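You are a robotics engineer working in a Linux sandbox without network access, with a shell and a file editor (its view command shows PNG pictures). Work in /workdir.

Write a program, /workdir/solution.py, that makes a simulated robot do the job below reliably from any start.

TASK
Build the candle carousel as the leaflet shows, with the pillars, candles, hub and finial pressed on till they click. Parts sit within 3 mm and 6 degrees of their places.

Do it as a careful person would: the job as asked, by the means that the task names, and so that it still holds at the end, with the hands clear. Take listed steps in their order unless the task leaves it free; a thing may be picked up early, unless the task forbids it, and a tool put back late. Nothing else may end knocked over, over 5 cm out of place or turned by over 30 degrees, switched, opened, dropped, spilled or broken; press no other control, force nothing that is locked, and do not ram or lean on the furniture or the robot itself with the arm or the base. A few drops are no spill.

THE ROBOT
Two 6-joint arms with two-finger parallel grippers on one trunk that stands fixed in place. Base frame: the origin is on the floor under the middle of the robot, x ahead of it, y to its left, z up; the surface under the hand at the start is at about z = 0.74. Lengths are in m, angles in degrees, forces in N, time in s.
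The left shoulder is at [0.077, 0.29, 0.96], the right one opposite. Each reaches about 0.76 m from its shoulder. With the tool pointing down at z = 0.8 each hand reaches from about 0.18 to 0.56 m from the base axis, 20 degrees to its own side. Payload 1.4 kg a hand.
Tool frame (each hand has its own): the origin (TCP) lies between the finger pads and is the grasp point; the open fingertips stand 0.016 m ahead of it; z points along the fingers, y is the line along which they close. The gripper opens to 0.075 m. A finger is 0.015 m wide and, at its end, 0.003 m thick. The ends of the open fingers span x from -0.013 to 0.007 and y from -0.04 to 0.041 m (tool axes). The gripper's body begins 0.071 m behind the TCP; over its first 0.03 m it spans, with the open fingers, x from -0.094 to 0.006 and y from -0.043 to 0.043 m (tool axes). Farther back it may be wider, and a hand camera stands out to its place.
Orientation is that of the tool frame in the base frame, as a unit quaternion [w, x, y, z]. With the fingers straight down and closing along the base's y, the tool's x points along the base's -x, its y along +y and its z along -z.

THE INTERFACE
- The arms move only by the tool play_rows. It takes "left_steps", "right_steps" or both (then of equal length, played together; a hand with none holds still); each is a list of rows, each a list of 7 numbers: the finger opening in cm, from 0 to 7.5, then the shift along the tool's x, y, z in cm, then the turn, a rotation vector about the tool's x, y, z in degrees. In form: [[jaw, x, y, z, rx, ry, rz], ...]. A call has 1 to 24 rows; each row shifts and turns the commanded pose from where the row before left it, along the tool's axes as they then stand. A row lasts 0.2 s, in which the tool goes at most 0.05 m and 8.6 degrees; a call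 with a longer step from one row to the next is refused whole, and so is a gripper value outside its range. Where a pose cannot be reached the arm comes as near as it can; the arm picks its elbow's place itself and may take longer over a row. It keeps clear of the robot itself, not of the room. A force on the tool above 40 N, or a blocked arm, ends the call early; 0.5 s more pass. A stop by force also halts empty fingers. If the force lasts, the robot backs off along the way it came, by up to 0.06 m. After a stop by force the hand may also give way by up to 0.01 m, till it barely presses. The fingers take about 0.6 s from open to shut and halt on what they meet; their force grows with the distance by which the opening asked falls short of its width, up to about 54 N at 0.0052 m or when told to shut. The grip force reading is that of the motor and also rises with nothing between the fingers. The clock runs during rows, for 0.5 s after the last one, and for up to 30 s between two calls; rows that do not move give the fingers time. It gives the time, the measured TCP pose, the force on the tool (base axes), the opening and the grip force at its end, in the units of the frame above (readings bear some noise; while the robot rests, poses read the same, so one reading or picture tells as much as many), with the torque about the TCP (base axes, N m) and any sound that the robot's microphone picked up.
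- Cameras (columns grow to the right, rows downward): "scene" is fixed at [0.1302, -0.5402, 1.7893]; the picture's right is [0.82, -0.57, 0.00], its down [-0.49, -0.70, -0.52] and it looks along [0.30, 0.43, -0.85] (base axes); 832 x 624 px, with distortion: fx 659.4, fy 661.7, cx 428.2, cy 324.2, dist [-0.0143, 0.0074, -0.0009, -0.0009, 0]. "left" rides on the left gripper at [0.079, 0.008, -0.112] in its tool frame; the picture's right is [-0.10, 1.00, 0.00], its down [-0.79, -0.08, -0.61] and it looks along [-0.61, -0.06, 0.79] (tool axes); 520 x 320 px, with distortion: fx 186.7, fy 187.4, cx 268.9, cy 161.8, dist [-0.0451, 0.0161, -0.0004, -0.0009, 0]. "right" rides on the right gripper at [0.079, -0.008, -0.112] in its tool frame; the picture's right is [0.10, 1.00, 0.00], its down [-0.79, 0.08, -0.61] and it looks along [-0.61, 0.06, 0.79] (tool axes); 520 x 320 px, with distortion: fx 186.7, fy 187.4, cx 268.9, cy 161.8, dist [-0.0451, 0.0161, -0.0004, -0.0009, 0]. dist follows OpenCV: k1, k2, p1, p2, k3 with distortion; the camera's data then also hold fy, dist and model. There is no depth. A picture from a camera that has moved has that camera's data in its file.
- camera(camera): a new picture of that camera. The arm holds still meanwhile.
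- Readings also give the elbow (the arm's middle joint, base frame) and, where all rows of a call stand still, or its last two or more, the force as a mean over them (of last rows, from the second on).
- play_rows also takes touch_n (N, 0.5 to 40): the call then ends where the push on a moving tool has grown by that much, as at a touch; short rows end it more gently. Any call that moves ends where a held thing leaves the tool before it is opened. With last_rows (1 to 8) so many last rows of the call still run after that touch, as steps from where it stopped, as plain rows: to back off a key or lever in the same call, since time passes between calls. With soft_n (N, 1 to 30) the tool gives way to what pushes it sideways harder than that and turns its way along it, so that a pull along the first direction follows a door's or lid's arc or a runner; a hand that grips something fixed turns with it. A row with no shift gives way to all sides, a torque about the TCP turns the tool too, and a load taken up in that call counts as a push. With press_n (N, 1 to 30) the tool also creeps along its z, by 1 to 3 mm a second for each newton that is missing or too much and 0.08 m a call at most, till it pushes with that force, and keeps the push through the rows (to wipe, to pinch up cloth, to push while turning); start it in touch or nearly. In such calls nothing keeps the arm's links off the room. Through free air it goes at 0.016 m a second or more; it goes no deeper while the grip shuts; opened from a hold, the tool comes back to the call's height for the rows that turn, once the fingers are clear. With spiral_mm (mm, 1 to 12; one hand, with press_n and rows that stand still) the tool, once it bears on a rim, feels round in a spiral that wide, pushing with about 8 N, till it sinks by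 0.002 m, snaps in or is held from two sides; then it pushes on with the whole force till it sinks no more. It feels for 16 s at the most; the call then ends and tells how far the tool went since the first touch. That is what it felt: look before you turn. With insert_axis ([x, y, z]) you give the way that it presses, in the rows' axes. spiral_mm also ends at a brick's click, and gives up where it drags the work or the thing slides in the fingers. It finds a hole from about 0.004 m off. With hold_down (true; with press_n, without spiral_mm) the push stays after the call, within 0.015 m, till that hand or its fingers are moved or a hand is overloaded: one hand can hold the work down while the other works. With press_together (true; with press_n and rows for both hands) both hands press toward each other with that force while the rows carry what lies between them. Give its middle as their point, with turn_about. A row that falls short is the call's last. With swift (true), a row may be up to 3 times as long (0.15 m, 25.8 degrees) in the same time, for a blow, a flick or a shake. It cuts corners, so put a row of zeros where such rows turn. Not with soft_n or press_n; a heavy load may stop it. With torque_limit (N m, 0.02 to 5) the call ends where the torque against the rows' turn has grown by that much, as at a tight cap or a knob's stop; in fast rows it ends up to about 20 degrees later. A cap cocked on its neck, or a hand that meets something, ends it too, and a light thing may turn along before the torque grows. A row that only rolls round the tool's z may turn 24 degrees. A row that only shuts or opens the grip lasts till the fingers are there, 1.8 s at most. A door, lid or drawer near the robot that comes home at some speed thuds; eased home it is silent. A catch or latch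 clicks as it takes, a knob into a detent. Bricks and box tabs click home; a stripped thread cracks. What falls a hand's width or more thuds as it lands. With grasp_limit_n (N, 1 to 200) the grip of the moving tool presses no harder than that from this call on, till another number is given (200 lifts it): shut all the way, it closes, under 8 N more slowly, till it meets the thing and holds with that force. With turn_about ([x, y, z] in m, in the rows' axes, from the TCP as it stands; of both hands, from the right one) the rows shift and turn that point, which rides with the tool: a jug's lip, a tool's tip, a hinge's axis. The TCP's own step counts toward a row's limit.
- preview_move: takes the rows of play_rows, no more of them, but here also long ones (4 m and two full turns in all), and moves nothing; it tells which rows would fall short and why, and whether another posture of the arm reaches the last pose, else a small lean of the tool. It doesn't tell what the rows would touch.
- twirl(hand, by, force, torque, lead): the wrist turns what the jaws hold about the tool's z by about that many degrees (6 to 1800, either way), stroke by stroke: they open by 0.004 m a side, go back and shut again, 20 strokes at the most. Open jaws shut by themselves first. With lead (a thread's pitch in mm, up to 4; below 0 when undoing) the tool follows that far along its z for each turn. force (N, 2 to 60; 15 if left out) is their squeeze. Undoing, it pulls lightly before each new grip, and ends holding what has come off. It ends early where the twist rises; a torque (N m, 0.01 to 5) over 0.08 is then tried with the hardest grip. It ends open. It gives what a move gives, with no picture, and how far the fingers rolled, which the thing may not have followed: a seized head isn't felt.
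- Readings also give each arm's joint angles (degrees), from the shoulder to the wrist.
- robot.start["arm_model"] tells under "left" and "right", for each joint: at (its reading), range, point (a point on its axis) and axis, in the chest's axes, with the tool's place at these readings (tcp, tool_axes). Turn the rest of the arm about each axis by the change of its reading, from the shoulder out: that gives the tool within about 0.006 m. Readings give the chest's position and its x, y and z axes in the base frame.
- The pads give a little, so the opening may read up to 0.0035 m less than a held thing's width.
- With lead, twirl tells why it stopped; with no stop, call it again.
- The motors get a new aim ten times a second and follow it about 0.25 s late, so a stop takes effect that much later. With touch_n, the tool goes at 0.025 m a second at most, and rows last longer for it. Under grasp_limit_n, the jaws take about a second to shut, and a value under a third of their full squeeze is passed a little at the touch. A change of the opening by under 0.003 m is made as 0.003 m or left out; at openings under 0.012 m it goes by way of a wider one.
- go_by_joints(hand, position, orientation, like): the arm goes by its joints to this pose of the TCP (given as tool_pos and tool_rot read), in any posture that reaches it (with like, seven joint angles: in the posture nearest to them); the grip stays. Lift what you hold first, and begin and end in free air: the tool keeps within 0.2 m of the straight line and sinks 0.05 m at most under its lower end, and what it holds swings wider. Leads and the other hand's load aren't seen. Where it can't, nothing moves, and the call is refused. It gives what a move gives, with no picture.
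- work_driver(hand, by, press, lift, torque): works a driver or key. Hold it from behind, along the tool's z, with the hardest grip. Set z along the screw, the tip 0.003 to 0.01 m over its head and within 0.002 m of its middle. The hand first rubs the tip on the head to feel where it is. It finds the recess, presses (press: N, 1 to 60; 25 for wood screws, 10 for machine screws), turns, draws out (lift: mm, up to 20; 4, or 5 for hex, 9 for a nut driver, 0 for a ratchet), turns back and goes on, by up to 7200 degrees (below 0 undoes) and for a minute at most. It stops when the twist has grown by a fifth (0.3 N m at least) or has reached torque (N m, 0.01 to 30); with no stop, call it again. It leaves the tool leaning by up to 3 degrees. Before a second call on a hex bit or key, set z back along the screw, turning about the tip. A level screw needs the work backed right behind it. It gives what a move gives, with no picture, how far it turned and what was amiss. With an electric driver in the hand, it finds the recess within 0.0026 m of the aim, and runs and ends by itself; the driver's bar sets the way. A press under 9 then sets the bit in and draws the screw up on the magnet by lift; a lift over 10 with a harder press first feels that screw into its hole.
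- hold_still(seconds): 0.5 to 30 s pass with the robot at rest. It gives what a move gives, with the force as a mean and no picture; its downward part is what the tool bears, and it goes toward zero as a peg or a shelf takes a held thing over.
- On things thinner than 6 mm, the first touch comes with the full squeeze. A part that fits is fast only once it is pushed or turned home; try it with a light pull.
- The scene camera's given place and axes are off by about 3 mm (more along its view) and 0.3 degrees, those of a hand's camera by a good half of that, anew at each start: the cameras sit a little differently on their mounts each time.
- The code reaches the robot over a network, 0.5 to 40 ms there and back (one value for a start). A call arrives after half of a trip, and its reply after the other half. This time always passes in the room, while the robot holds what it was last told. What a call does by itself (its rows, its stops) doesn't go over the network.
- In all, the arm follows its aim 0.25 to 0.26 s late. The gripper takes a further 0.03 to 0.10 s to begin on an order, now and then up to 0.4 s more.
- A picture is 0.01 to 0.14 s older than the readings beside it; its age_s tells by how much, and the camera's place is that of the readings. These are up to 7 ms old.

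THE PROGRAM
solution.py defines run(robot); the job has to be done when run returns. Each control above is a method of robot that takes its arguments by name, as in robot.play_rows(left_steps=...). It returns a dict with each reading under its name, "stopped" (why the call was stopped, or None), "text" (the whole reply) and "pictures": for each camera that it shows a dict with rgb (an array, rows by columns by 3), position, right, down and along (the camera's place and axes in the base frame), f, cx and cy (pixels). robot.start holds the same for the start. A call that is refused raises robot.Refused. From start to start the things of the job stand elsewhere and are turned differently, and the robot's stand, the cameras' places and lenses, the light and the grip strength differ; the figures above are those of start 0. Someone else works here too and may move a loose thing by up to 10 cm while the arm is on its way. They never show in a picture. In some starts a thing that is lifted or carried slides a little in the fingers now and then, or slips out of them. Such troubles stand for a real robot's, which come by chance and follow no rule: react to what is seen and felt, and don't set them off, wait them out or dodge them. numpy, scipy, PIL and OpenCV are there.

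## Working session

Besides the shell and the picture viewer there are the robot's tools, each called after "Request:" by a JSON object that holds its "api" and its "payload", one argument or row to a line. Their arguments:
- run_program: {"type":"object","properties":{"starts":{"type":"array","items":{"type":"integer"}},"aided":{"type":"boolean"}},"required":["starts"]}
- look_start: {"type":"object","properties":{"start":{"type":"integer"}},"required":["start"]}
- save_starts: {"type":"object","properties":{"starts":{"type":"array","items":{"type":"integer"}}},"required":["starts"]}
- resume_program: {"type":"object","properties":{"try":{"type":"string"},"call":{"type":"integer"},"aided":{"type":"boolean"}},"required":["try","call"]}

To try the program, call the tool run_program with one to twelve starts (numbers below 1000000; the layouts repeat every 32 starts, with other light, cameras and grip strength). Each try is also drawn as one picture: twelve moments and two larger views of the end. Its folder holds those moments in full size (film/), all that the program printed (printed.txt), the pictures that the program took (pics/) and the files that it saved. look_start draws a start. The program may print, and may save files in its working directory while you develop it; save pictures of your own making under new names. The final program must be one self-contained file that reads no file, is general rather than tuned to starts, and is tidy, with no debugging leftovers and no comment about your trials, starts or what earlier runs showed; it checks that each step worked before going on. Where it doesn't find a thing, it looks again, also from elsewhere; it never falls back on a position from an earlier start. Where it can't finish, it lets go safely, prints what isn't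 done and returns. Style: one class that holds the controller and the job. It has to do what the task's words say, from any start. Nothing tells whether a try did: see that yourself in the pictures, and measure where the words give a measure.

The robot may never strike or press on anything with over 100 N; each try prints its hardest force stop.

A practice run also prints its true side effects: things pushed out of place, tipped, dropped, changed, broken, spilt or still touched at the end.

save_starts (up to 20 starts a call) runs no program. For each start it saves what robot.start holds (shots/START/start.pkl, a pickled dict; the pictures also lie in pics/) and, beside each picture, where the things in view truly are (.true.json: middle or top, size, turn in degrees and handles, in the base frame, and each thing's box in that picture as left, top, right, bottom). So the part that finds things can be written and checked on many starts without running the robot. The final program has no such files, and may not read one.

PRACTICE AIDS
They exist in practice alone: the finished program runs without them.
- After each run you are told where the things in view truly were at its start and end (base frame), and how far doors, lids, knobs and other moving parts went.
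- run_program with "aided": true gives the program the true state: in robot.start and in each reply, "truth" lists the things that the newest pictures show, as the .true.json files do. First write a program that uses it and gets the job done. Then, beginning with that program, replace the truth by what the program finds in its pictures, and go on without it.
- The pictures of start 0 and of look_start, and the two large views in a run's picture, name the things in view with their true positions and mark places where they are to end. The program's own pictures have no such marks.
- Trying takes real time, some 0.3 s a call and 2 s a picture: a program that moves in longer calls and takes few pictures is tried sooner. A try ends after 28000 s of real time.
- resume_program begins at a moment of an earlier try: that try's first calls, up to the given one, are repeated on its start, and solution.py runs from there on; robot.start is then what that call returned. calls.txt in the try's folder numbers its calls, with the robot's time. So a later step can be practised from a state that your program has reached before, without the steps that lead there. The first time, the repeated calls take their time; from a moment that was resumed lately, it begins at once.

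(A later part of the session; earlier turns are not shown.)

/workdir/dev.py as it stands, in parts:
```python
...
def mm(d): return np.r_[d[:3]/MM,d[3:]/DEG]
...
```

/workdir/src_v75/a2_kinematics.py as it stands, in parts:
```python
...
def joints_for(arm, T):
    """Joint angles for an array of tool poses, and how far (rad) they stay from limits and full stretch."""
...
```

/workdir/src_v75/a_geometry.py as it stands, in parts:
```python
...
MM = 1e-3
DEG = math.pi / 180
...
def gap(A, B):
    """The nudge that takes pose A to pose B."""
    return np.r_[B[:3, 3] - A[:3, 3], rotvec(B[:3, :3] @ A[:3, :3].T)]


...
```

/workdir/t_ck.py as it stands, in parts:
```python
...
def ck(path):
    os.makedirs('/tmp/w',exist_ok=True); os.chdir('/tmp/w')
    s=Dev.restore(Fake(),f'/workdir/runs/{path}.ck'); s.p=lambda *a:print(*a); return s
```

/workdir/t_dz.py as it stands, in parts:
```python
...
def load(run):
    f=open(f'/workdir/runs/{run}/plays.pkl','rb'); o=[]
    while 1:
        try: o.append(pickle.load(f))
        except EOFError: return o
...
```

View /workdir/v/m.png

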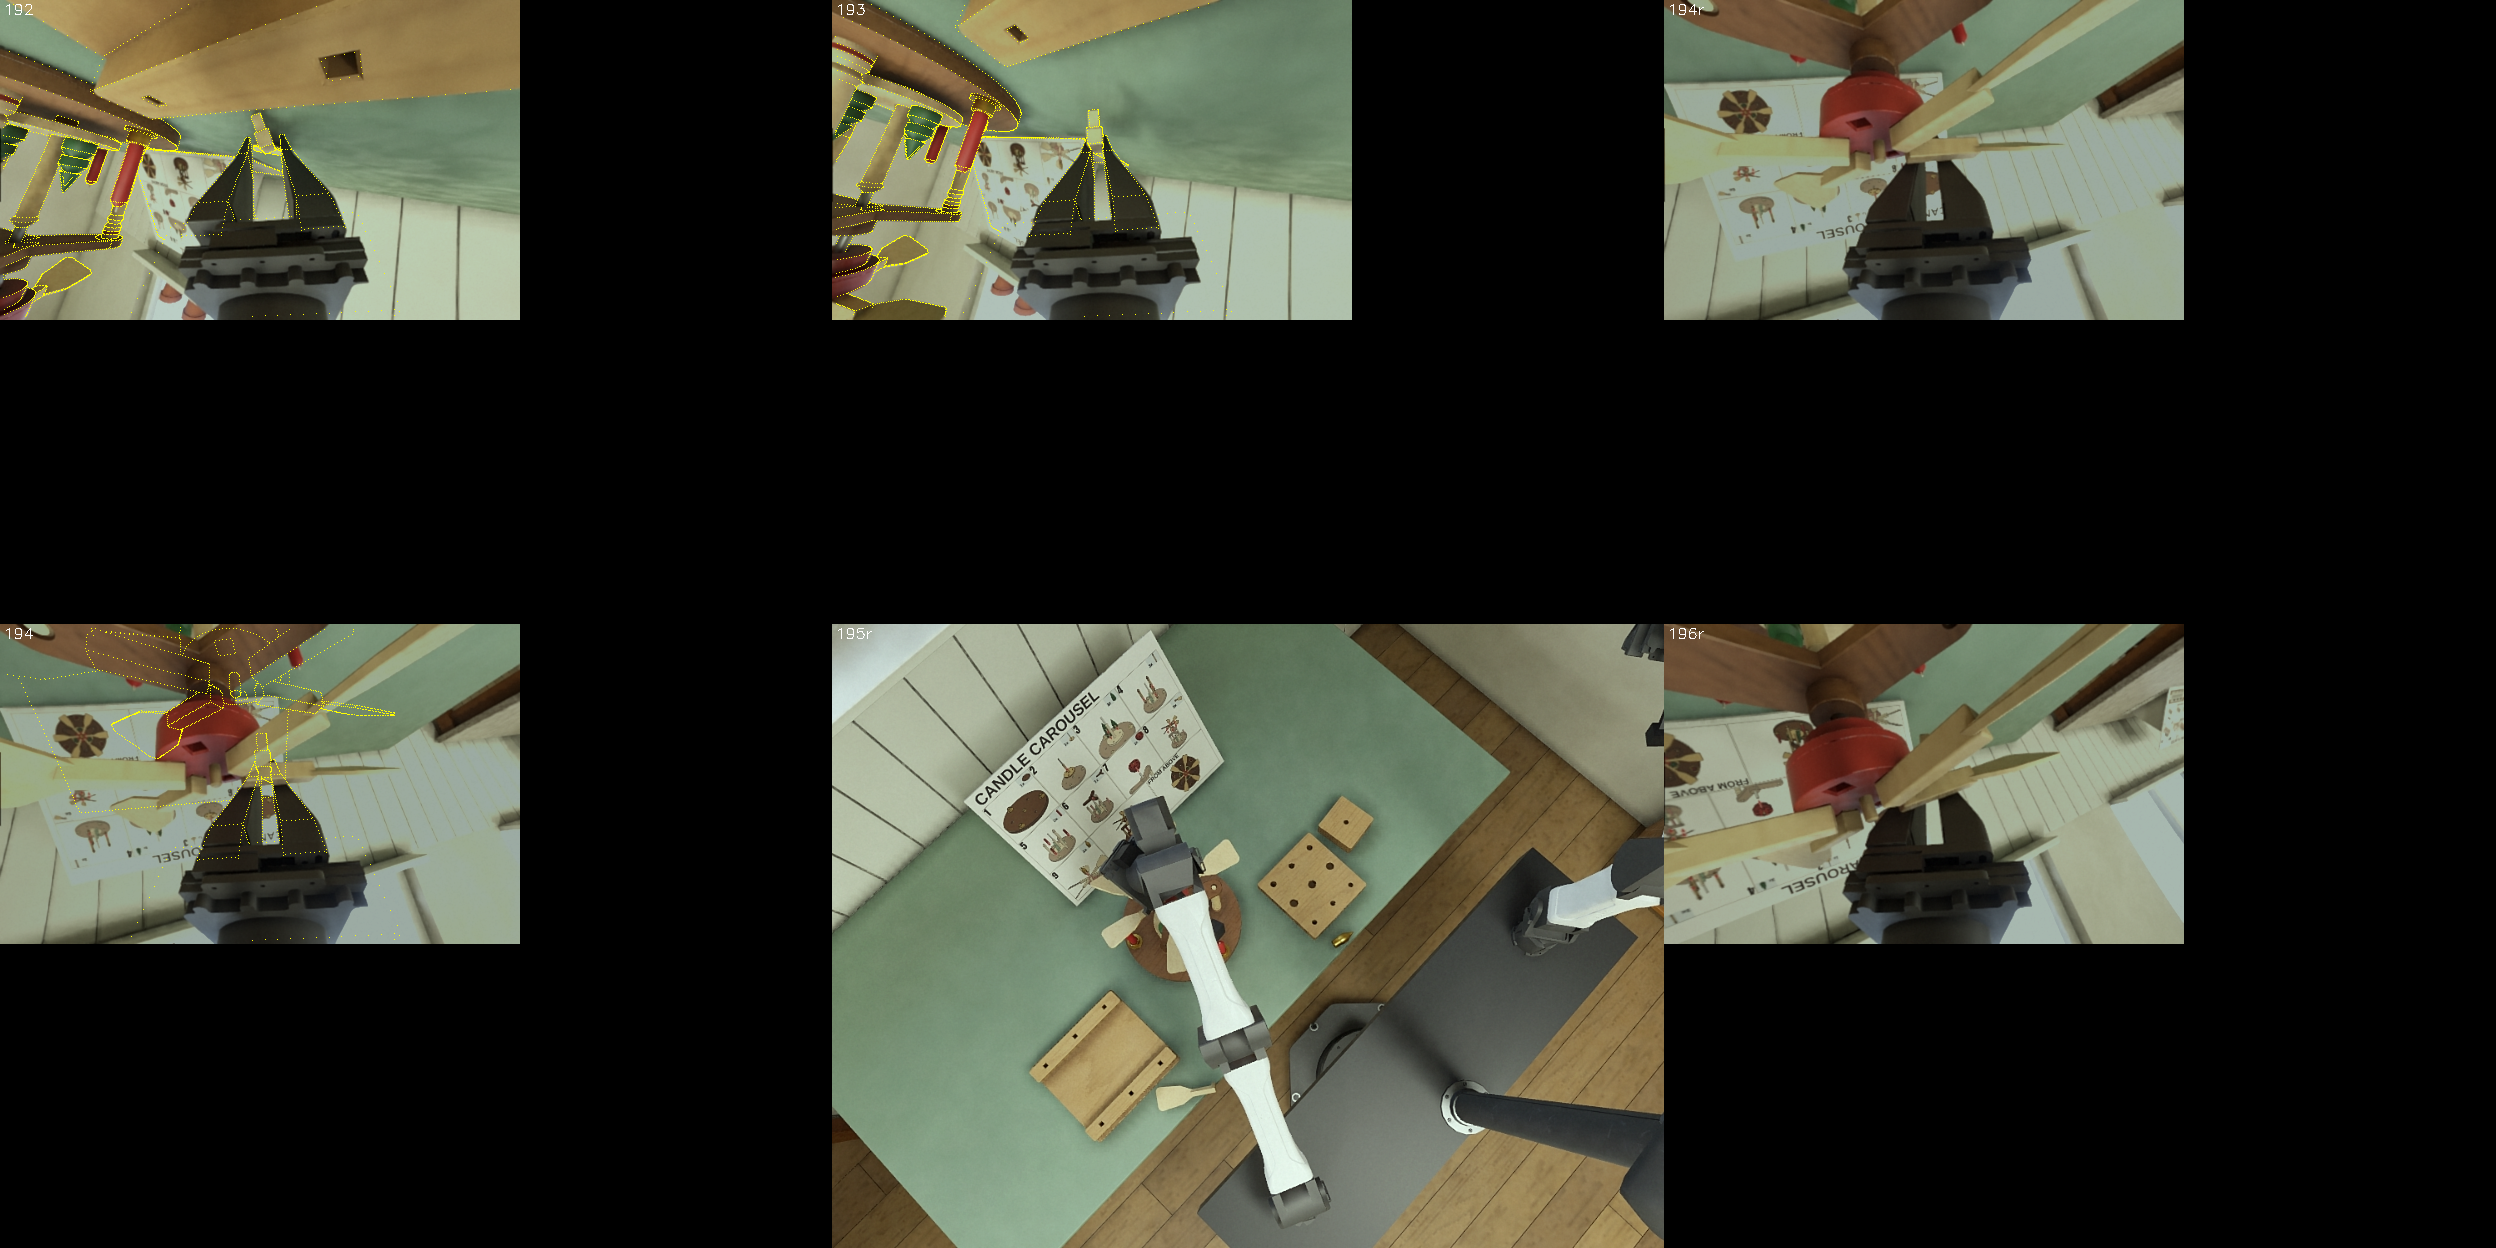

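```bash
cd /workdir; cat > t_pl.py <<'EOF'
from dev import *
import glob
def plays(run):
    f=open(glob.glob(f'/workdir/runs/{run}')[0]+'/plays.pkl','rb'); out=[]
    while True:
        try: out.append(pickle.load(f))
        except EOFError: return out
if __name__=='__main__':
    P=plays(sys.argv[1]); a,b=float(sys.argv[2]),float(sys.argv[3])
    for n,foot,cmd,anc,T,F,M,t,o in P:
        if a<=t<=b:
            class A: name=n
            class H: error=np.zeros(20)
            A.foot=foot; A.hand=H
            try: q,sl=joints_for(A,anc)
            except Exception as e: q,sl=np.zeros(6),0
            print(n[0],'%.1f'%t,T[:3,3]/MM,anc[:3,3]/MM,'lag',mm(gap(anc,cmd)),'F',np.array(F),'q',(q/DEG).round(0),'%.0f'%(sl/DEG),o)
EOF
python3 t_pl.py 076_start282 1145 1200 2>&1 | cut -c1-250 | head -40; sed -n 920,945p runs/076_start282/calls.txt | cut -c1-400; cat src/a2_kinematics.py
```

```text
l 1146.8 [ 502.9  135.2 1017.7] [ 507.5  133.  1010.8] lag [-0.   0.3 -2.9  0.1  0.3  0.1] F [-5.6  3.2 -3.9] q [ 24.  25.  70.  57.  87. -64.] 22 True
l 1151.4 [595.8 348.4 795.1] [602.  339.9 793.3] lag [-0.7  0.  -6.5  0.2  0.6  0.2] F [-6.7 -1.2  1.5] q [-13.  58.  68.  29.  55. -23.] 21 False
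l 1153.9 [613.3 329.7 761.6] [619.1 321.  759.8] lag [ 1.9 -0.7 -1.3  0.5  0.1  0.4] F [-4.9 -0.5  1.3] q [-10.  65.  62.  27.  56. -21.] 18 False
l 1155.3 [616.1 327.5 760.8] [622.  319.1 759.2] lag [ 1.1  1.1 -1.6  0.2  0.1  0.2] F [-8.3 -1.5  1.2] q [-10.  65.  61.  26.  57. -20.] 18 False
l 1156.0 [615.7 328.6 760.3] [621.6 320.2 758.7] lag [ 0.7  1.8 -1.6  0.1  0.1 -0. ] F [-3.1 -0.2  0.9] q [-10.  65.  61.  26.  57. -20.] 18 False
l 1158.3 [617.  328.6 762.1] [622.9 320.2 760.5] lag [-0.6  1.8 -3.4  0.5  0.3  0.2] F [-4.1 -0.3  0.8] q [-10.  65.  61.  27.  56. -20.] 18 True
l 1159.0 [614.8 328.3 762.6] [620.7 319.9 761.1] lag [ 1.6  2.1  4.1  0.5 -0.3  0.1] F [-2.1 -0.9 -1.3] q [-10.  65.  61.  27.  57. -20.] 18 True
l 1160.3 [614.7 328.5 762.5] [620.6 320.1 761. ] lag [ 1.7  1.9  4.2  0.5 -0.3  0.1] F [-0.8  0.7 -0.8] q [-10.  65.  61.  27.  56. -20.] 18 True
l 1161.9 [612.1 329.  794.9] [618.  320.6 793.4] lag [ 2.5 -0.6  7.6  0.2 -0.6 -0.2] F [-8.4 -2.1 -0.2] q [-10.  61.  60.  32.  56. -20.] 17 False
l 1165.1 [586.8 353.3 992.5] [592.1 344.  990.8] lag [-0.  0. -0.  0.  0.  0.] F [-1.7 -0.1  0. ] q [-13.  61.  14.  80.  55. -23.] -57 False
l 1168.8 [ 585.8  123.8 1009. ] [ 592.4  122.2 1004.5] lag [ -4.1 -12.4   0.2  -1.7  -2.8  -1.6] F [ 8.2 -3.   5.9] q [ 24.  55.  23.  69. 117.  31.] -1 False
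l 1182.7 [569.5 161.2 944.6] [575.6 159.3 942.3] lag [ 0.  0.  0.  0.  0. -0.] F [-34.8  15.2  -4.2] q [ 24.  65.  18.  79. 127.  34.] -4 True
l 1189.6 [554.9 245.9 863.3] [558.9 241.8 863.1] lag [-0.  0.  0. -0. -0. -0.] F [-1.2  0.6 -5.5] q [ 11.  74.  14.  86. 109.  19.] -57 True
l 1193.4 [549.6 269.6 843.8] [553.8 265.1 844.1] lag [ 0.  0. -0.  0. -0.  0.] F [-9.5  1.7 -4.7] q [  8.  76.  14.  86. 105.  16.] -57 True
l 1198.5 [539.7 270.6 803.6] [543.8 266.2 804.4] lag [-0.  0.  0. -0. -0. -0.] F [-142.2   26.2    1.1] q [ 11.  77.  24.  80. 114.  15.] -1 True
920 1153.9 s camera
921 1155.3 s play_rows
922 1156.0 s play_rows
923 1158.3 s play_rows
924 1159.0 s play_rows
925 1160.3 s play_rows
926 1161.9 s play_rows
927 1161.9 s camera
928 1165.1 s play_rows
929 1168.8 s play_rows
930 1168.8 s camera
931 1175.8 s camera
932 1182.0 s play_rows
933 1182.7 s play_rows
934 1182.7 s camera
935 1188.7 s play_rows
936 1189.6 s play_rows
937 1189.6 s camera
938 1192.7 s play_rows
939 1193.4 s play_rows
940 1193.4 s camera
941 1196.2 s play_rows
942 1198.5 s play_rows
943 1198.6 s camera
944 1207.7 s play_rows
945 1208.7 s play_rows
from a_geometry import *
# ---------------------------------------------------------------- arm kinematics

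SIDE = {"left": -1, "right": 1}
SHOULDER = np.array([0.0201, 0, 0.0409])                    # from the first joint
UPPER_ARM, FOREARM, WRIST_LINK = 0.264, np.array([0.245, 0, 0.06]), 0.0741
WRIST_TO_TCP = np.array([0.0441, 0, 0.1663])                # tool axes
FLANGE_TO_TOOL = np.array([[0, 0, 1], [0, 1, 0], [-1, 0, 0.0]])
JOINT_RANGE = np.array([(-110, 110), (-30, 118), (2, 175), (-88, 88), (2, 178), (-118, 118)]) * DEG
STOPS = 2 * DEG     # how far beyond the range of its readings a joint truly ends


def linkage(arm, q):
    """Points and axes of the six joints, and the tool's pose, for an array of joint angles."""
    side, q = SIDE[arm.name], np.moveaxis(q, -1, 0)
    turret = about(Z, side * q[0])
    upper = turret @ about(Y, q[1])
    fore = upper @ about(Y, q[2] - math.pi / 2)
    link = fore @ about(Y, q[3])
    wrist = link @ about(Z, -side * (q[4] - math.pi / 2))
    tool = wrist @ about(X, side * q[5]) @ FLANGE_TO_TOOL
    shoulder = arm.foot + turret @ SHOULDER
    elbow = shoulder + UPPER_ARM * upper[..., 2]
    knuckle = elbow + fore @ FOREARM
    centre = knuckle + WRIST_LINK * link[..., 0]
    points = np.stack([arm.foot + 0 * centre, shoulder, elbow, knuckle, centre, centre], -2)
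    axes = np.stack([side * turret[..., 2], *[turret[..., 1]] * 3, -side * link[..., 2], side * wrist[..., 0]], -2)
    return points, axes, pose(centre + tool @ WRIST_TO_TCP, tool)


def joints_for(arm, T):
    """Joint angles for an array of tool poses, and how far (rad) they stay from limits and full stretch."""
    side = SIDE[arm.name]
    centre = T[..., :3, 3] - T[..., :3, :3] @ WRIST_TO_TCP - arm.foot
    heading = np.arctan2(centre[..., 1], centre[..., 0])
    M = about(Z, -heading) @ T[..., :3, :3] @ FLANGE_TO_TOOL.T
    pitch, swivel = np.arctan2(-M[..., 2, 0], M[..., 0, 0]), np.arcsin(np.clip(M[..., 1, 0], -1, 1))
    roll = np.arctan2(-M[..., 1, 2], M[..., 1, 1])
    out = np.hypot(centre[..., 0], centre[..., 1]) - SHOULDER[0] - WRIST_LINK * np.cos(pitch)
    up = centre[..., 2] - SHOULDER[2] + WRIST_LINK * np.sin(pitch)
    length, kink = np.linalg.norm(FOREARM), math.atan2(FOREARM[2], FOREARM[0])
    cosine = (out ** 2 + up ** 2 - UPPER_ARM ** 2 - length ** 2) / (2 * UPPER_ARM * length)
    bend = np.arccos(np.clip(cosine, -1, 1))
    q2 = np.arctan2(out, up) - np.arctan2(length * np.sin(bend), UPPER_ARM + length * np.cos(bend))
    q3 = bend + kink
    q = np.stack([side * heading, q2, q3, pitch - q2 - q3 + math.pi / 2, math.pi / 2 - side * swivel, side * roll], -1)
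    low, high = JOINT_RANGE.T
    offsets = arm.hand.error[:6]
    room = np.minimum(q - np.maximum(low, low - STOPS - offsets), np.minimum(high, high + STOPS - offsets) - q).min(-1)
    return q, np.minimum(room, np.where(cosine < 1, 0.5 * (bend - 12 * DEG), -cosine))


# The readings miss joint offsets, sag under the arm's weight, offsets of tool and foot, and a passing slack.
LINK_MASSES = ((2, 0.65), (3, 0.6), (4, 0.35), (5, 0.7))     # the joint at which each lies, kg
SAG = np.array([0, 0, 0.5, 1.0]) * DEG                      # per N m, joints 2 to 5
SLACK = np.r_[[0.7 * MM] * 3, [0.25 * DEG] * 3]
ARM_SPREAD = np.r_[np.array([1, 1, 1, 2.5, 2.5, 2.5]) * DEG, np.array([0.15, 0.2, 1, 1.5]) * DEG,
                   [1.5 * MM] * 3, [0.5 * DEG] * 3, [5 * MM] * 3, [0.4 * DEG] * 3, SLACK]


def error_basis(arm, q):
    """How each of the errors above nudges the tool at these joint angles."""
    points, axes, T = linkage(arm, q)
    tcp, R = T[..., :3, 3], T[..., :3, :3]
    jacobian = np.concatenate([np.cross(axes, tcp[..., None, :] - points), axes], -1).swapaxes(-1, -2)
    centres = np.concatenate([points[..., :5, :], (tcp - R @ [0.044, 0, 0.1])[..., None, :]], -2)
    torque = sum((np.cross(centres[..., at, None, :] - points, -9.81 * mass * Z) * axes).sum(-1) * (np.arange(6) < at)
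                 for at, mass in LINK_MASSES)
    tool, foot, same = (np.tile(np.eye(6), q.shape[:-1] + (1, 1)) for _ in range(3))
    tool[..., :3, :3] = tool[..., 3:, 3:] = R
    foot[..., :3, 3:] = -skew(tcp - arm.foot)
    return np.concatenate([jacobian, (jacobian * torque[..., None, :])[..., 1:5], tool, foot, same], -1)


def reading_for(arm, T):
    """What the arm reads when its tool truly has the poses T."""
    reading = T
    for _ in range(2):
        reading = nudged(T, -error_basis(arm, joints_for(arm, reading)[0]) @ arm.hand.error)
    return reading


GIVE = np.array([0.75, 0.75, 0.75, 6.3, 6.3, 6.3]) * DEG     # of the soft joints, per N m


def straining(arm, tool, point, force):
    """The commands under which the soft arm, its tool truly at this pose, bears straight down at a point."""
    points, axes, _ = linkage(arm, joints_for(arm, tool)[0])
    torques = np.multiply.outer(force, np.cross(point - points, axes)[:, 2])
    return linkage(arm, joints_for(arm, reading_for(arm, tool))[0] + torques * GIVE)[2]


def softness(arm, q):
    """How far the command has to lead the tool for each newton that it bears down with."""
    points, axes, T = linkage(arm, q)
    return np.cross(T[..., None, :3, 3] - points, axes)[..., 2] ** 2 @ GIVE


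def tool_pose(reply, name):
    return pose(reply[name + "_tool_pos"], Rotation.from_quat(np.roll(reply[name + "_tool_rot"], -1)).as_matrix())
```

```bash
cd /workdir; export OMP_NUM_THREADS=1; cat t_ck.py; cat > t_x.py <<'EOF'
from t_ck import *
for c in (913,932,935,938,941,944):
    s=ck('076_start282/c%d'%c); a=s.arms[0]
    print(c,(a.joints/DEG).round(1),(joints_for(a,a.hand.anchor)[0]/DEG).round(1),a.hand.anchor[:3,3]/MM,a.command[:3,3]/MM, (a.hand.error[:6]/DEG).round(1))
EOF
python3 t_x.py; grep -n "def via_postures" -A50 src/e_body.py src/e2_grips.py src/f_control.py | cut -d- -f3- | head -90; grep -n "def posture_path" -A16 src/*.py | cut -d- -f3-; grep -n "def deliver" -A42 src/i_job.py | cut -d- -f2-; grep -c "can't take that pose" runs/07*/log.txt | grep -v ":0"
```

```text
"""load a checkpoint offline: from t_ck import *; s=ck('043_start9/c893')"""
from dev import *
class Fake:
    start=None; Refused=Exception
def ck(path):
    os.makedirs('/tmp/w',exist_ok=True); os.chdir('/tmp/w')
    s=Dev.restore(Fake(),f'/workdir/runs/{path}.ck'); s.p=lambda *a:print(*a); return s
913 [ 24.   25.1  70.5  56.9  86.6 -64.2] [ 24.   25.2  70.3  57.   86.6 -64.3] [ 507.5  133.1 1011.3] [ 507.5  133.3 1007.9] [ 0.1 -0.   0.1 -3.3  0.4 -0.9]
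932 [ 24.   65.4  16.2  80.1 124.5  33.4] [ 23.9  66.5  13.8  81.4 124.5  33.4] [573.9 152.8 940.5] [573.9 152.8 940.5] [ 0.1 -0.   0.1 -3.3  0.4 -0.9]
935 [ 11.4  70.8  17.7  81.7 109.4  19.1] [ 11.4  72.4  14.6  83.3 109.4  19.1] [569.8 239.5 873.5] [569.8 239.5 873.5] [ 0.1 -0.   0.1 -3.3  0.5 -0.9]
938 [  7.6  73.6  17.5  81.2 105.1  16.2] [  7.6  75.4  13.8  83.2 105.   16.2] [568.8 263.8 848.5] [568.8 263.8 848.5] [ 0.1 -0.   0.1 -3.3  0.5 -0.9]
941 [  6.9  77.2  19.5  82.8 104.5  14.8] [  6.9  77.7  18.4  83.3 104.5  14.7] [547.4 271.7 811.1] [547.4 271.7 811.1] [ 0.1 -0.   0.1 -3.3  0.5 -0.9]
944 [ 11.5  80.5  25.5  79.8 120.   15. ] [ 11.4  81.   24.4  80.4 119.9  15. ] [533.2 278.9 776. ] [533.2 278.9 776. ] [ 0.1 -0.1  0.2 -3.3  0.4 -0.9]
src/e_body.py:123:def via_postures(arm, start, goal, rng):
    """Batches of ever more roundabout choices of postures to pass between two poses."""
    def within_reach(*tools):
        q, slack = joints_for(arm, np.array(tools))
        return [list(q)] if slack.min() > 3 * DEG else []

    def lifted(T, height, back):
        return raised(T, height) @ pose(-back * Z)

    plans = [[]]
    for top in (0, 0.87, 0.95, 1.02):
        for back in (0, 0.06):
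            plans += within_reach(*(lifted(T, max(0.03, top - T[2, 3] - back), back) for T in (start, goal)))
    yield plans
    ends = joints_for(arm, np.array([start, goal]))[0]
    for _ in range(8):
        plans = []
        for _ in range(40):
            aside = [pose(polar(*rng.uniform(0, (0.14 * rng.integers(2), 6.3, 0.02)))) @ T for T in (start, goal)]
            out, back = (sum(within_reach(T) + within_reach(lifted(T, *rng.uniform(0, (0.2, 0.1)))), []) for T in aside)
            middle = ends[0] + rng.random(6) * (ends[1] - ends[0]) + rng.normal(0, 12 * DEG, 6)
            middle[1:3] += rng.random() * (PARKED[1:3] - middle[1:3])
            middle = np.clip(middle, JOINT_RANGE[:, 0] + 8 * DEG, JOINT_RANGE[:, 1] - 8 * DEG)
            plans.append(out + [middle] * rng.integers(2) + back[::-1])
        yield plans
src/e_body.py:110:def posture_path(arm, corners):
    """Postures along straight lines in joint space, and a length in which the tool's turn counts too."""
    q = np.vstack([corners[0]] + [np.linspace(a, b, math.ceil(np.abs((b - a) * LEVERS).sum() / 0.025) + 2)[1:]
                                  for a, b in zip(corners, corners[1:])])
    T = linkage(arm, q)[2]
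    turns = np.linalg.norm(np.diff(T[:, :3, :3], axis=0), axis=(1, 2)) / math.sqrt(2)
    steps = np.maximum(np.linalg.norm(np.diff(T[:, :3, 3], axis=0), axis=1), 0.3 * turns)
    return q, np.r_[0, np.cumsum(np.maximum(steps, 0.2 * np.abs(np.diff(q, axis=0)).max(1)) + 1e-6)]


LEVERS = np.array([0.5, 0.4, 0.35, 0.2, 0.15, 0.1])


def via_postures(arm, start, goal, rng):
    """Batches of ever more roundabout choices of postures to pass between two poses."""
    def within_reach(*tools):
        q, slack = joints_for(arm, np.array(tools))
261:    def deliver(self, arm, wish=None):
        """Put the load at the place wished for, or else wherever it can be gripped anew."""
        for _ in range(4):
            place, near = self.destination(arm, wish)
            if wish and (place.host is not wish.host or place.host is None and not self.stays(place, wish.T, 0.02)):
                self.failures.append(self.attempt)
            self.attempt = near
            mouths = [Place(place.host, raised(place.at, place.depth))]
            if place in self.seats["yoke"]:
                rod = self.first("turntable")
                mouths.insert(0, Place(rod, inv(rod.T) @ pose(apply(rod.T, ROD_TOP), place.T[:3, :3])))
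            expected = mouths[0].T
            self.travel(arm, self.carrying(arm, raised(expected, 25 * MM), near))
            self.loosen(arm.load, IN_HAND)
            steady = self.check_load(arm, self.picture(arm))
            self.review(self.look())
            if steady and self.stays(mouths[0], expected, 8 * MM):
                break
        clicked = False
        if place.host is None:
            self.glide(arm, self.carrying(arm, raised(place.T, 4 * MM), near), 0.006)
            self.play(arm, line(arm.command, self.bear(arm, self.carrying(arm, place.T, near), 1), 0.003))
        else:
            for mouth in mouths:
                self.enter(arm, mouth, near, place.depth - 2.7 * MM, 12 if place in self.seats[arm.load.kind] else 6)
            clicked = self.push_home(arm, place, near, place.forces)
        self.release(arm, place, clicked)

    def lift(self, arm, grip):
        """Raise the load off the table. Unless the jaws' gap has made sure what it is, a picture has to."""
        part, start = arm.load, arm.hand.T
        sure = grip.width is not None or part.kind == "vane" and BAR < arm.opening < EDGEWISE
        self.glide(arm, raised(start, HOVER if sure else HOVER / 2), 0.008)
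        for eye in (arm, None):
            view = self.picture(eye)
            self.check_load(arm, view)
            share, count = agreement(view.cache["found"], part)
            if sure or (shows(view, part, 0.35) if eye else share > 0.6 and count > 20):
                return
        self.glide(arm, raised(start, -6 * MM), 0.005)
        self.let_go(arm, arm.opening + JAW_PLAY)
        self.lose(part)
        raise Trouble(f"the jaws do not seem to hold the {part.kind}")
runs/076_start282/log.txt:3
```

```bash
cd /workdir; export OMP_NUM_THREADS=1; ls runs/076_start282 | head -8; ls runs/076_start282/pics | tail -60 | head -24 | tr '\n' ' '; sed -n 48,135p dev.py
```

```text
c0.ck
c162.ck
c200.ck
c238.ck
c248.ck
c25.ck
c257.ck
c294.ck
843_scene.json 843_scene.png 845_left.json 845_left.png 859_scene.json 859_scene.png 860_left.json 860_left.png 874_left.json 874_left.png 886_left.json 886_left.png 899_scene.json 899_scene.png 900_left.json 900_left.png 914_left.json 914_left.png 924_left.json 924_left.png 938_left.json 938_left.png 940_scene.json 940_scene.png def _shapes(): return {**SHAPES,'f0':FINGER_SHAPES[0],'f1':FINGER_SHAPES[1],'palm':PALM_SHAPE,'trunk':TRUNK_SHAPE}
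class Halt(Exception): pass
MAXTROUBLE,MAXREAL,STOPAT=36,3600,()
class Dev(Carousel):
    def checkpoint(s,name):
        d={k:v for k,v in s.__dict__.items() if k not in('robot','f','last','survey','tried')}; d['tried']=[]; d['calls']=s.robot.calls
        _P(open(f'{name}.ck','wb')).dump(d); s.p('CHECKPOINT',name,'call',s.robot.calls,'real %.0f robot %.0f'%(time.time()-s.t0,s.robot.spent))
    @classmethod
    def restore(c,robot,path):
        s=c.__new__(c); s.__dict__.update(_U(open(path,'rb')).load()); s.robot=Counted(robot); s.robot.calls=s.calls; s.troubles=0; s.__dict__.setdefault('setbacks',0)
        if 'pressings' not in s.__dict__:
            s.pressings={t:(.1 if t.kind=='pillar' else 1.5) for t in s.kit if t.seat}
            for k,(h,ps,dp,f) in SEATS.items():
                for p,at in zip(s.seats[k],ps): p.at,p.depth,p.force=at,dp,f; p.__dict__.pop('clicks',None)
        s.__dict__.setdefault('snaps',s.__dict__.get('clicks',0)); s.__dict__.setdefault('pops',0); s.__dict__.setdefault('served',set()); s.__dict__.setdefault('patience',15)
        for a in s.arms: a.force=np.zeros(3); a.__dict__.setdefault('sure',True); a.__dict__.setdefault('misfits',0)
        if not any(t.kind=='trunk' for t in s.robot_parts): s.robot_parts.append(Frame(pose(),None,'trunk',TRUNK_SHAPE))
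        s.__dict__.setdefault('casts',dict.fromkeys(('scene','left','right'),np.array([115.,130,106])))
        for k,v in dict(rates={},surveys=int(s.__dict__.get('surveyed',1)),inspected=False,time=0,restless=set(),homes=set(),attempt=pose(),failures=[]).items(): s.__dict__.setdefault(k,v)
        for k,(h,ps,dp,f) in SEATS.items():
            for p,at in zip(s.seats[k],ps): p.at,p.depth,p.force=at,dp,f
        s.f=open('log.txt','w'); s.t0=time.time(); os.makedirs('looks',exist_ok=True)
        seen=set()
        def walk(o):
            if id(o) in seen: return
            seen.add(id(o))
            if isinstance(o,Frame) and len(o.rows): o.error=s.state[o.rows[0]:o.rows[-1]+1]
            if isinstance(o,(list,tuple,set)): [walk(x) for x in o]
            elif isinstance(o,dict): [walk(x) for x in list(o.values())+list(o)]
            elif hasattr(o,'__dataclass_fields__') and not isinstance(o,Shape): [walk(x) for x in vars(o).values()]
        walk([v for k,v in s.__dict__.items() if k not in('robot','f')])
        if int(os.path.basename(os.path.dirname(path))[:3])<27:
            for a in s.arms:
                for j in ((0,5) if a.name=='left' else (4,)):
                    k=a.hand.rows[j]; s.state[k]*=-1; s.covariance[k]*=-1; s.covariance[:,k]*=-1
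                a.hand.basis=error_basis(a,a.joints)
        return s
    verbose=True
    def __init__(s,robot):
        s.f=open('log.txt','w'); s.n=0; s.t0=time.time(); s.t=0; os.makedirs('looks',exist_ok=True)
        super().__init__(Counted(robot))
    def note(s,*a):
        if a[0]=='STEP':
            s.f.write('\n'); s.checkpoint('c%d'%s.robot.calls); s.tried=[]
        s.p('  ',*a)
        s.troubles=getattr(s,'troubles',0)+(a[0] in('TROUBLE','REPRESS'))
        if s.troubles>MAXTROUBLE or time.time()-s.t0>MAXREAL or a[0]=='STEP' and a[1] in STOPAT or os.path.exists('/workdir/STOP'): raise Halt(a)
    def p(s,*a): print(f'[{s.t:.0f}]',*a,file=s.f,flush=True)
    def play(s,arm,targets,**o):
        try: ok=super().play(arm,targets,**o); r=s.robot.last
        except Trouble:
            r=s.robot.last; s.p('HELD UP',r['stopped'],extra(r),arm.hand.T[:3,3]/MM,r[arm.name+'_ft_force']); raise
        s.t=r['t']; s.last=r
        pickle.dump((arm.name,arm.foot,arm.command,arm.hand.anchor,arm.hand.T,r[arm.name+'_ft_force'],r[arm.name+'_ft_torque'],r['t'],bool(o)),open('plays.pkl','ab'))
        if s.verbose or extra(r): s.p(' play',arm.name[0],len(targets),o or '','at',arm.hand.T[:3,3]/MM,'w',round(arm.opening/MM,1),extra(r)[:200])
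        return ok
    def rate(s,arm,tools,jaw,solids,place=None,own=(),ease=0,rise=HOVER):
        c=super().rate(arm,tools,jaw,solids,place,own,ease,rise)
        if tools.ndim==2 and ease>=1 and np.isinf(c):
            both=np.stack([tools,backed(tools),raised(tools,rise)]); q=joints_for(arm,both)[0]; ce,ra=body_balls(arm,q,hand_balls(jaw))
            s.p('WHY lowest %.1f'%(((tools[2,:3]@HAND_BALLS[:,:3].T+tools[2,3]-HAND_BALLS[:,3]).min()-TABLE_Z)/MM),'slack',joints_for(arm,both)[1]/DEG,joints_for(arm,reading_for(arm,both))[1]/DEG,'table',clearance(ce,ra,[],0.5)/MM,[(np.round(T[:3,3],3).tolist(),(clearance(ce,ra,[(sh,T)],0.5)/MM).round(1).tolist()) for sh,T in solids if (clearance(ce,ra,[(sh,T)],0.5)<np.minimum(clearance(ce,ra,[],0.5)-1e-4,3*MM)).any()],tools[:3,3]/MM,tools[:3,2].round(2).tolist(),tools[:3,1].round(2).tolist())
        return c
    def picture(s,arm=None):
        v=super().picture(arm); s.n+=1; v.cache['n']=s.n; return v
    def snap(s,v,tag=''):
        th=s.things+s.robot_parts
        pickle.dump(dict(image=np.clip(v.image,0,255).astype(np.uint8),K=v.K,dist=v.dist,T=v.T,tag=tag,things=[(t.kind,t.T) for t in th],hands=[a.hand.T for a in s.arms]),open(f'looks/{v.cache["n"]:03d}.pkl','wb'))
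    def align(s,v):
        arm=next((a for a in s.arms if a.camera is v.camera),None); before=arm.hand.T if arm else s.scene.T; t=time.time()
        super().align(v); f=v.cache['found']
        s.p('LOOK',v.cache['n'],arm.name if arm else 'scene','moved',mm(gap(before,arm.hand.T if arm else s.scene.T)),'%.2fs'%(time.time()-t),' '.join('%s %.2f/%d'%(o.thing.kind[:4],*agreement([o])) for o in f if len(o.points)>15 and (agreement([o])[0]<.55 or arm and o.thing is arm.load)))
        s.snap(v); return v
def load_look(path):
    d=pickle.load(open(path,'rb')); v=View(d['image'].astype(np.float32),d['K'],d['dist'],Frame(d['T'])); th=[];k=0
    for kind,T in d['things']:
        sh=FINGER_SHAPES[k%2] if kind=='finger' else PALM_SHAPE if kind=='palm' else TRUNK_SHAPE if kind=='trunk' else SHAPES[kind]; k+=kind=='finger'
        th.append(Frame(T,None,kind,sh))
    return v,th,d
```

```bash
cd /workdir; export OMP_NUM_THREADS=1; ls runs/076_start282/pics | sort -n | tail -70 | tr '\n' ' '; cat > t_x.py <<'EOF'
from t_ck import *
import json,glob
for n in (192,193,194,196):
    d=pickle.load(open('/workdir/runs/076_start282/looks/%03d.pkl'%n,'rb')); print(n,d['T'][:3,3]/MM,d['T'][:3,2].round(2),d['hands'][0][:3,3]/MM,d['hands'][0][:3,2].round(2),d['hands'][0][:3,0].round(2))
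    print([(k,(T[:3,3]/MM).round(0).tolist(),T[:3,0].round(2).tolist()) for k,T in d['things'] if k in('vane','hub')])
for f in sorted(glob.glob('/workdir/runs/076_start282/pics/9[1-5]*left.json')):
    j=json.load(open(f)); print(f[-14:],{k:v for k,v in j.items() if k in('position','along','age_s')})
EOF
python3 t_x.py
```

```text
900_left.json 900_left.png 914_left.json 914_left.png 924_left.json 924_left.png 938_left.json 938_left.png 940_scene.json 940_scene.png 944_left.json 944_left.png 948_left.json 948_left.png 950_scene.json 950_scene.png 953_left.json 953_left.png 955_left.json 955_left.png 962_left.json 962_left.png 965_left.json 965_left.png 966_scene.json 966_scene.png 969_left.json 969_left.png 972_left.json 972_left.png 975_left.json 975_left.png 978_left.json 978_left.png 981_left.json 981_left.png 984_left.json 984_left.png 987_left.json 987_left.png 991_left.json 991_left.png 994_left.json 994_left.png 997_left.json 997_left.png 1000_left.json 1000_left.png 1003_left.json 1003_left.png 1006_left.json 1006_left.png 1009_left.json 1009_left.png 1012_left.json 1012_left.png 1016_left.json 1016_left.png 1019_left.json 1019_left.png 1022_left.json 1022_left.png 1025_left.json 1025_left.png 1028_left.json 1028_left.png 1031_left.json 1031_left.png 1034_left.json 1034_left.png 192 [500.4 405.9 792.5] [ 0.8 -0.5 -0.2] [613.2 329.4 761.3] [ 0.5 -0.5 -0.7] [-0.8  0.2 -0.6]
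[('vane', [553.0, 122.0, 961.0], [0.29, 0.96, -0.05]), ('hub', [547.0, 104.0, 931.0], [0.68, -0.73, -0.01]), ('vane', [284.0, 285.0, 752.0], [0.57, 0.81, -0.15]), ('vane', [600.0, 332.0, 752.0], [0.87, -0.46, -0.14]), ('vane', [542.0, 86.0, 961.0], [-0.28, -0.96, -0.04]), ('vane', [561.0, 90.0, 961.0], [0.69, -0.72, -0.05]), ('vane', [535.0, 118.0, 961.0], [-0.69, 0.73, -0.04])]
193 [498.9 403.6 828.2] [ 0.8 -0.5 -0.2] [611.6 327.9 795.1] [ 0.5 -0.5 -0.7] [-0.8  0.2 -0.6]
[('vane', [553.0, 122.0, 961.0], [0.29, 0.96, -0.05]), ('hub', [547.0, 104.0, 931.0], [0.68, -0.73, -0.01]), ('vane', [284.0, 285.0, 752.0], [0.57, 0.81, -0.15]), ('vane', [596.0, 333.0, 784.0], [0.88, -0.47, -0.1]), ('vane', [542.0, 86.0, 961.0], [-0.28, -0.96, -0.04]), ('vane', [561.0, 90.0, 961.0], [0.69, -0.72, -0.05]), ('vane', [535.0, 118.0, 961.0], [-0.69, 0.73, -0.04])]
194 [ 452.8   96.5 1039.9] [ 1.   0.2 -0.1] [ 586.5  124.2 1009.7] [ 0.7  0.2 -0.7] [-0.7 -0.2 -0.7]
[('vane', [552.0, 123.0, 961.0], [0.27, 0.96, -0.05]), ('hub', [547.0, 104.0, 931.0], [0.7, -0.72, -0.01]), ('vane', [284.0, 285.0, 752.0], [0.57, 0.81, -0.15]), ('vane', [542.0, 86.0, 960.0], [-0.27, -0.96, -0.04]), ('vane', [560.0, 91.0, 961.0], [0.7, -0.71, -0.05]), ('vane', [534.0, 118.0, 961.0], [-0.7, 0.71, -0.04]), ('vane', [571.0, 121.0, 998.0], [0.97, 0.25, -0.04])]
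196 [446.9 111.5 985.9] [ 0.9  0.4 -0.2] [571.3 160.9 945.6] [ 0.5  0.4 -0.7] [-0.8 -0.1 -0.6]
[('vane', [550.0, 122.0, 961.0], [0.21, 0.98, -0.05]), ('hub', [546.0, 104.0, 931.0], [0.74, -0.67, -0.01]), ('vane', [284.0, 285.0, 752.0], [0.57, 0.81, -0.15]), ('vane', [543.0, 85.0, 960.0], [-0.21, -0.98, -0.04]), ('vane', [561.0, 91.0, 961.0], [0.74, -0.67, -0.05]), ('vane', [532.0, 117.0, 961.0], [-0.74, 0.67, -0.04]), ('vane', [554.0, 158.0, 935.0], [0.92, 0.39, -0.1])]
/914_left.json {'position': [0.459, 0.2581, 1.0325], 'along': [0.4683, -0.8536, -0.2283], 'age_s': 0.025}
/924_left.json {'position': [0.4607, 0.2582, 1.0279], 'along': [0.4649, -0.854, -0.2335], 'age_s': 0.042}
/938_left.json {'position': [0.4441, 0.2789, 1.0347], 'along': [0.4737, -0.8446, -0.2493], 'age_s': 0.023}
/944_left.json {'position': [0.4706, 0.1832, 1.0917], 'along': [0.2328, -0.7821, -0.5781], 'age_s': 0.037}
/948_left.json {'position': [0.4731, 0.2377, 1.094], 'along': [0.2364, -0.7849, -0.5728], 'age_s': 0.035}
/953_left.json {'position': [0.4901, 0.4133, 0.8256], 'along': [0.8288, -0.5244, -0.1953], 'age_s': 0.028}
/955_left.json {'position': [0.5074, 0.3941, 0.7933], 'along': [0.8263, -0.5253, -0.203], 'age_s': 0.047}
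```

```bash
cd /workdir; export OMP_NUM_THREADS=1; for n in 962 965 969; do python3 -c "
import json;j=json.load(open('runs/076_start282/pics/${n}_left.json'));print({k:v for k,v in j.items() if k in('position','along','age_s','right')})"; done; python3 - <<'EOF'
import cv2,numpy as np
a=[cv2.imread('/workdir/runs/076_start282/pics/%d_left.png'%n) for n in (965,969)]
cv2.imwrite('/workdir/v/m.png',cv2.resize(np.hstack([cv2.rotate(x,cv2.ROTATE_180) for x in a]),None,fx=1.6,fy=1.6))
EOF
```

```text
{'position': [0.5061, 0.393, 0.8284], 'right': [0.4633, 0.8479, -0.2577], 'along': [0.8278, -0.5179, -0.2157], 'age_s': 0.028}
{'position': [0.4622, 0.091, 1.0357], 'right': [-0.2078, 0.9723, 0.1072], 'along': [0.9555, 0.2253, -0.1906], 'age_s': 0.05}
{'position': [0.456, 0.1071, 0.9842], 'right': [-0.2706, 0.8948, 0.3553], 'along': [0.8869, 0.3752, -0.2694], 'age_s': 0.037}
```

View /workdir/v/m.png

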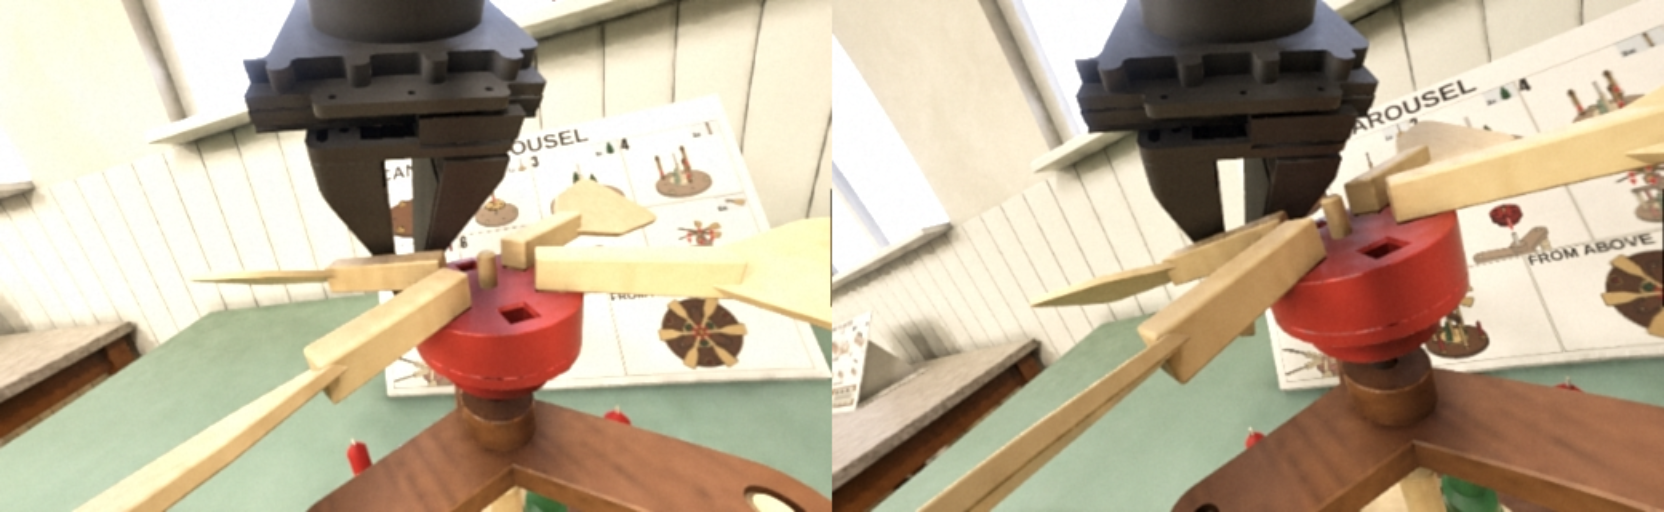

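```bash
cd /workdir; grep -H "out of reach" runs/07[1246]_*/log.txt | sed 's/runs.//; s/.log.txt//; s/hand out of reach, approached as far as the arm can//' | cut -c1-210 | grep -v "076_start282" | head -50; grep -H "met something\|was stopped\|falls short" runs/07[1246]_*/log.txt | grep -v 076_start282 | cut -c1-120; sed -n 1,45p src/h_plan.py
```

```text
071_start220:[613]  play r 6  at [242.8 107.8 803. ] w 70.2 right : row 1 (row 1: the arm would meet the robot's body; short by 0.005 m and 0.0 degrees)
071_start220:[615]  play r 6  at [242.7 107.9 803.1] w 70.2 right : row 1 (row 1: the arm would meet the robot's body; short by 0.006 m and 0.0 degrees)
071_start220:[615]  play r 6  at [242.7 107.9 803. ] w 70.2 right : row 1 (row 1: the arm would meet the robot's body; short by 0.006 m and 0.0 degrees)
071_start220:[616]  play r 6  at [242.7 107.9 803. ] w 70.2 right : row 1 (row 1: the arm would meet the robot's body; short by 0.005 m and 0.0 degrees)
071_start220:[617]  play r 6  at [242.7 107.9 803. ] w 70.2 right : row 1 (row 1: the arm would meet the robot's body; short by 0.006 m and 0.0 degrees)
071_start220:[618]  play r 6  at [242.6 107.9 803. ] w 70.2 right : row 1 (row 1: the arm would meet the robot's body; short by 0.006 m and 0.0 degrees)
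071_start220:[618]  play r 6  at [242.6 107.9 802.9] w 70.2 right : row 1 (row 1: the arm would meet the robot's body; short by 0.006 m and 0.0 degrees)
071_start309:[496]  play r 6  at [ 193.8 -278.9  775.6] w 45.2 right : row 6 (row 6: the arm would meet the robot's body; short by 0.005 m and 0.0 degrees)
071_start309:[497]  play r 1  at [ 193.6 -279.   775.6] w 45.2 right : row 1 (row 1: the arm would meet the robot's body; short by 0.003 m and 0.0 degrees)
071_start309:[498]  play r 1  at [ 193.6 -279.   775.6] w 45.2 right : row 1 (row 1: the arm would meet the robot's body; short by 0.005 m and 0.0 degrees)
071_start309:[498]  play r 1  at [ 193.5 -279.   775.5] w 45.2 right : row 1 (row 1: the arm would meet the robot's body; short by 0.004 m and 0.0 degrees)
071_start309:[499]  play r 1  at [ 193.5 -279.   775.5] w 45.2 right : row 1 (row 1: the arm would meet the robot's body; short by 0.004 m and 0.0 degrees)
071_start309:[500]  play r 1  at [ 193.5 -279.   775.5] w 45.2 right : row 1 (row 1: the arm would meet the robot's body; short by 0.004 m and 0.0 degrees)
071_start309:[501]  play r 1  at [ 193.6 -279.   775.5] w 45.2 right : row 1 (row 1: the arm would meet the robot's body; short by 0.004 m and 0.0 degrees)
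072_start238:[387]  play r 37  at [454.  -93.6 856.3] w 20.5 right : row 2 (row 2: joint 4 at its end (1 is at the shoulder); short by 0.006 m and 4.0 degrees)
072_start238:[919]  play r 23 {'firm': True} at [395.5 -49.8 831.2] w 15.6 right : row 13 (row 13: the arm would meet the robot's body; short by 0.014 m and 3.0 degrees) | stops so far: 1 | stopped in row 14 (r
074_start264:[208]  play r 43  at [ 451.8 -138.5  966.4] w 24.2 right : row 6 (row 6: joint 4 at its end (1 is at the shoulder); short by 0.008 m and 0.0 degrees)
074_start264:[1452]  play l 21  at [471.7 135.  982.5] w 0.0 left : row 3 (row 3: joint 4 at its end (1 is at the shoulder); short by 0.009 m and 1.0 degrees)
074_start269:[867]  play l 3 {'firm': True} at [ 418.2  116.9 1023.6] w 9.7 left : row 3 (row 3: joint 4 at its end (1 is at the shoulder); short by 0.007 m and 1.0 degrees)
074_start269:[930]  play l 6 {'firm': True} at [589.3 222.  828.7] w 9.0 left : row 4 (row 4: joint 6 at its end (1 is at the shoulder); short by 0.013 m and 1.0 degrees)
076_start271:[291]  play r 39  at [ 475.3 -363.5  808.7] w 24.2 right : row 5 (row 5: joint 4 at its end (1 is at the shoulder); short by 0.02 m and 0.0 degrees)
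runs/071_start234/log.txt:[1214]    TROUBLE the right arm was stopped
runs/072_start238/log.txt:[1403]    TROUBLE the right arm has met something
runs/074_start269/log.txt:[866]    TROUBLE the left arm has met something
runs/074_start269/log.txt:[892]    TROUBLE the left arm has met something
runs/074_start269/log.txt:[904]    TROUBLE the left arm has met something
runs/074_start269/log.txt:[915]    TROUBLE the left arm has met something
runs/074_start269/log.txt:[922]    TROUBLE the left arm has met something
runs/074_start269/log.txt:[930]    TROUBLE the left arm has met something
    # ------------------------------------------------------------ choosing grips and places

    def rate(self, arm, tools, jaw, solids, place=None, own=(), ease=0, rise=HOVER):
        """The cost of each tool pose (for a part at some place), come to from above or behind; infinite if impossible.

        Setbacks narrow the margins, and so does `ease`, for a pose that was rated before and has only changed a little.
        """
        ease += min(self.setbacks, 4) / 6
        least_slack, least_room = max(2 - 2 * ease, -0.5) * DEG, (0.5 - 1.5 * ease) * MM
        rise += place.depth + ROD_OVER_PEGS * (place in self.seats["yoke"]) if place else 0
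        fussiness = (place.depth > 0) + place.clicks if place else 0
        costs, flat = np.full(tools.shape[:-2], np.inf), tools.reshape(-1, 4, 4)
        lowest = (flat[:, 2, :3] @ HAND_BALLS[:, :3].T + flat[:, 2, 3:] - HAND_BALLS[:, 3]).min(1)
        chosen = np.flatnonzero((lowest > TABLE_Z) & (joints_for(arm, flat)[1] > -4 * DEG))
        if len(chosen):
            both = np.stack([flat[chosen], backed(flat[chosen]), raised(flat[chosen], rise)])
            slack = np.minimum(joints_for(arm, reading_for(arm, both))[1], joints_for(arm, both)[1] + 4 * DEG).min(0)
            chosen, both, slack = chosen[slack > least_slack], both[:, slack > least_slack], slack[slack > least_slack]
        if len(chosen):
            q, balls = joints_for(arm, both)[0], hand_balls(jaw)
            centres, radii = body_balls(arm, q[0], balls)
            room, roofed = clearance(centres, radii, solids + list(own), 0.5), np.zeros(len(chosen))
            for postures in q[1:]:
                clear = room > least_room
                room[clear] = np.minimum(room[clear], clearance(*body_balls(arm, postures[clear], balls), solids, 0.5))
            for shutting in (jaw - JAW_PLAY / 2, jaw - JAW_PLAY) if jaw >= JAW_PLAY else ():
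                clear = room > least_room
                fingers = body_balls(arm, q[0, clear], finger_pair(shutting))
                room[clear] = np.minimum(room[clear], clearance(*fingers, solids, 0.5))
            for back in (10 * MM, 22 * MM):
                clear = room > least_room
                withdrawn = centres[clear] - back * both[0, clear, None, :3, 2]
                room[clear] = np.minimum(room[clear], clearance(withdrawn, radii, solids + list(own), 0.5))
            roofed[room > least_room] = clearance(centres[room > least_room] + 0.11 * Z, radii, solids) < 0
            wrist = np.abs(q[0, :, 4] - math.pi / 2) / (70 * DEG)
            cost = 2 * np.exp(-slack / (6 * DEG)) + 3 * np.exp(-room / (3 * MM)) + 2 * wrist ** 4 + 2 * roofed
            cost += fussiness * np.maximum(softness(arm, q[0]) / MM - 6, 0) / 3.5
            for failure in self.failures:
                apart = (both[0] - failure)[:, :3]
                close = np.linalg.norm(apart[..., 3], axis=1) < 15 * MM
                cost += 3 * (close & (np.linalg.norm(apart, axis=(1, 2)) < 0.35))
            costs.reshape(-1)[chosen] = np.where(room > least_room, cost, np.inf)
        return costs

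    def station(self, part, place, penalty=0.0, turn=0.0, wanted=None, solids=None):
```

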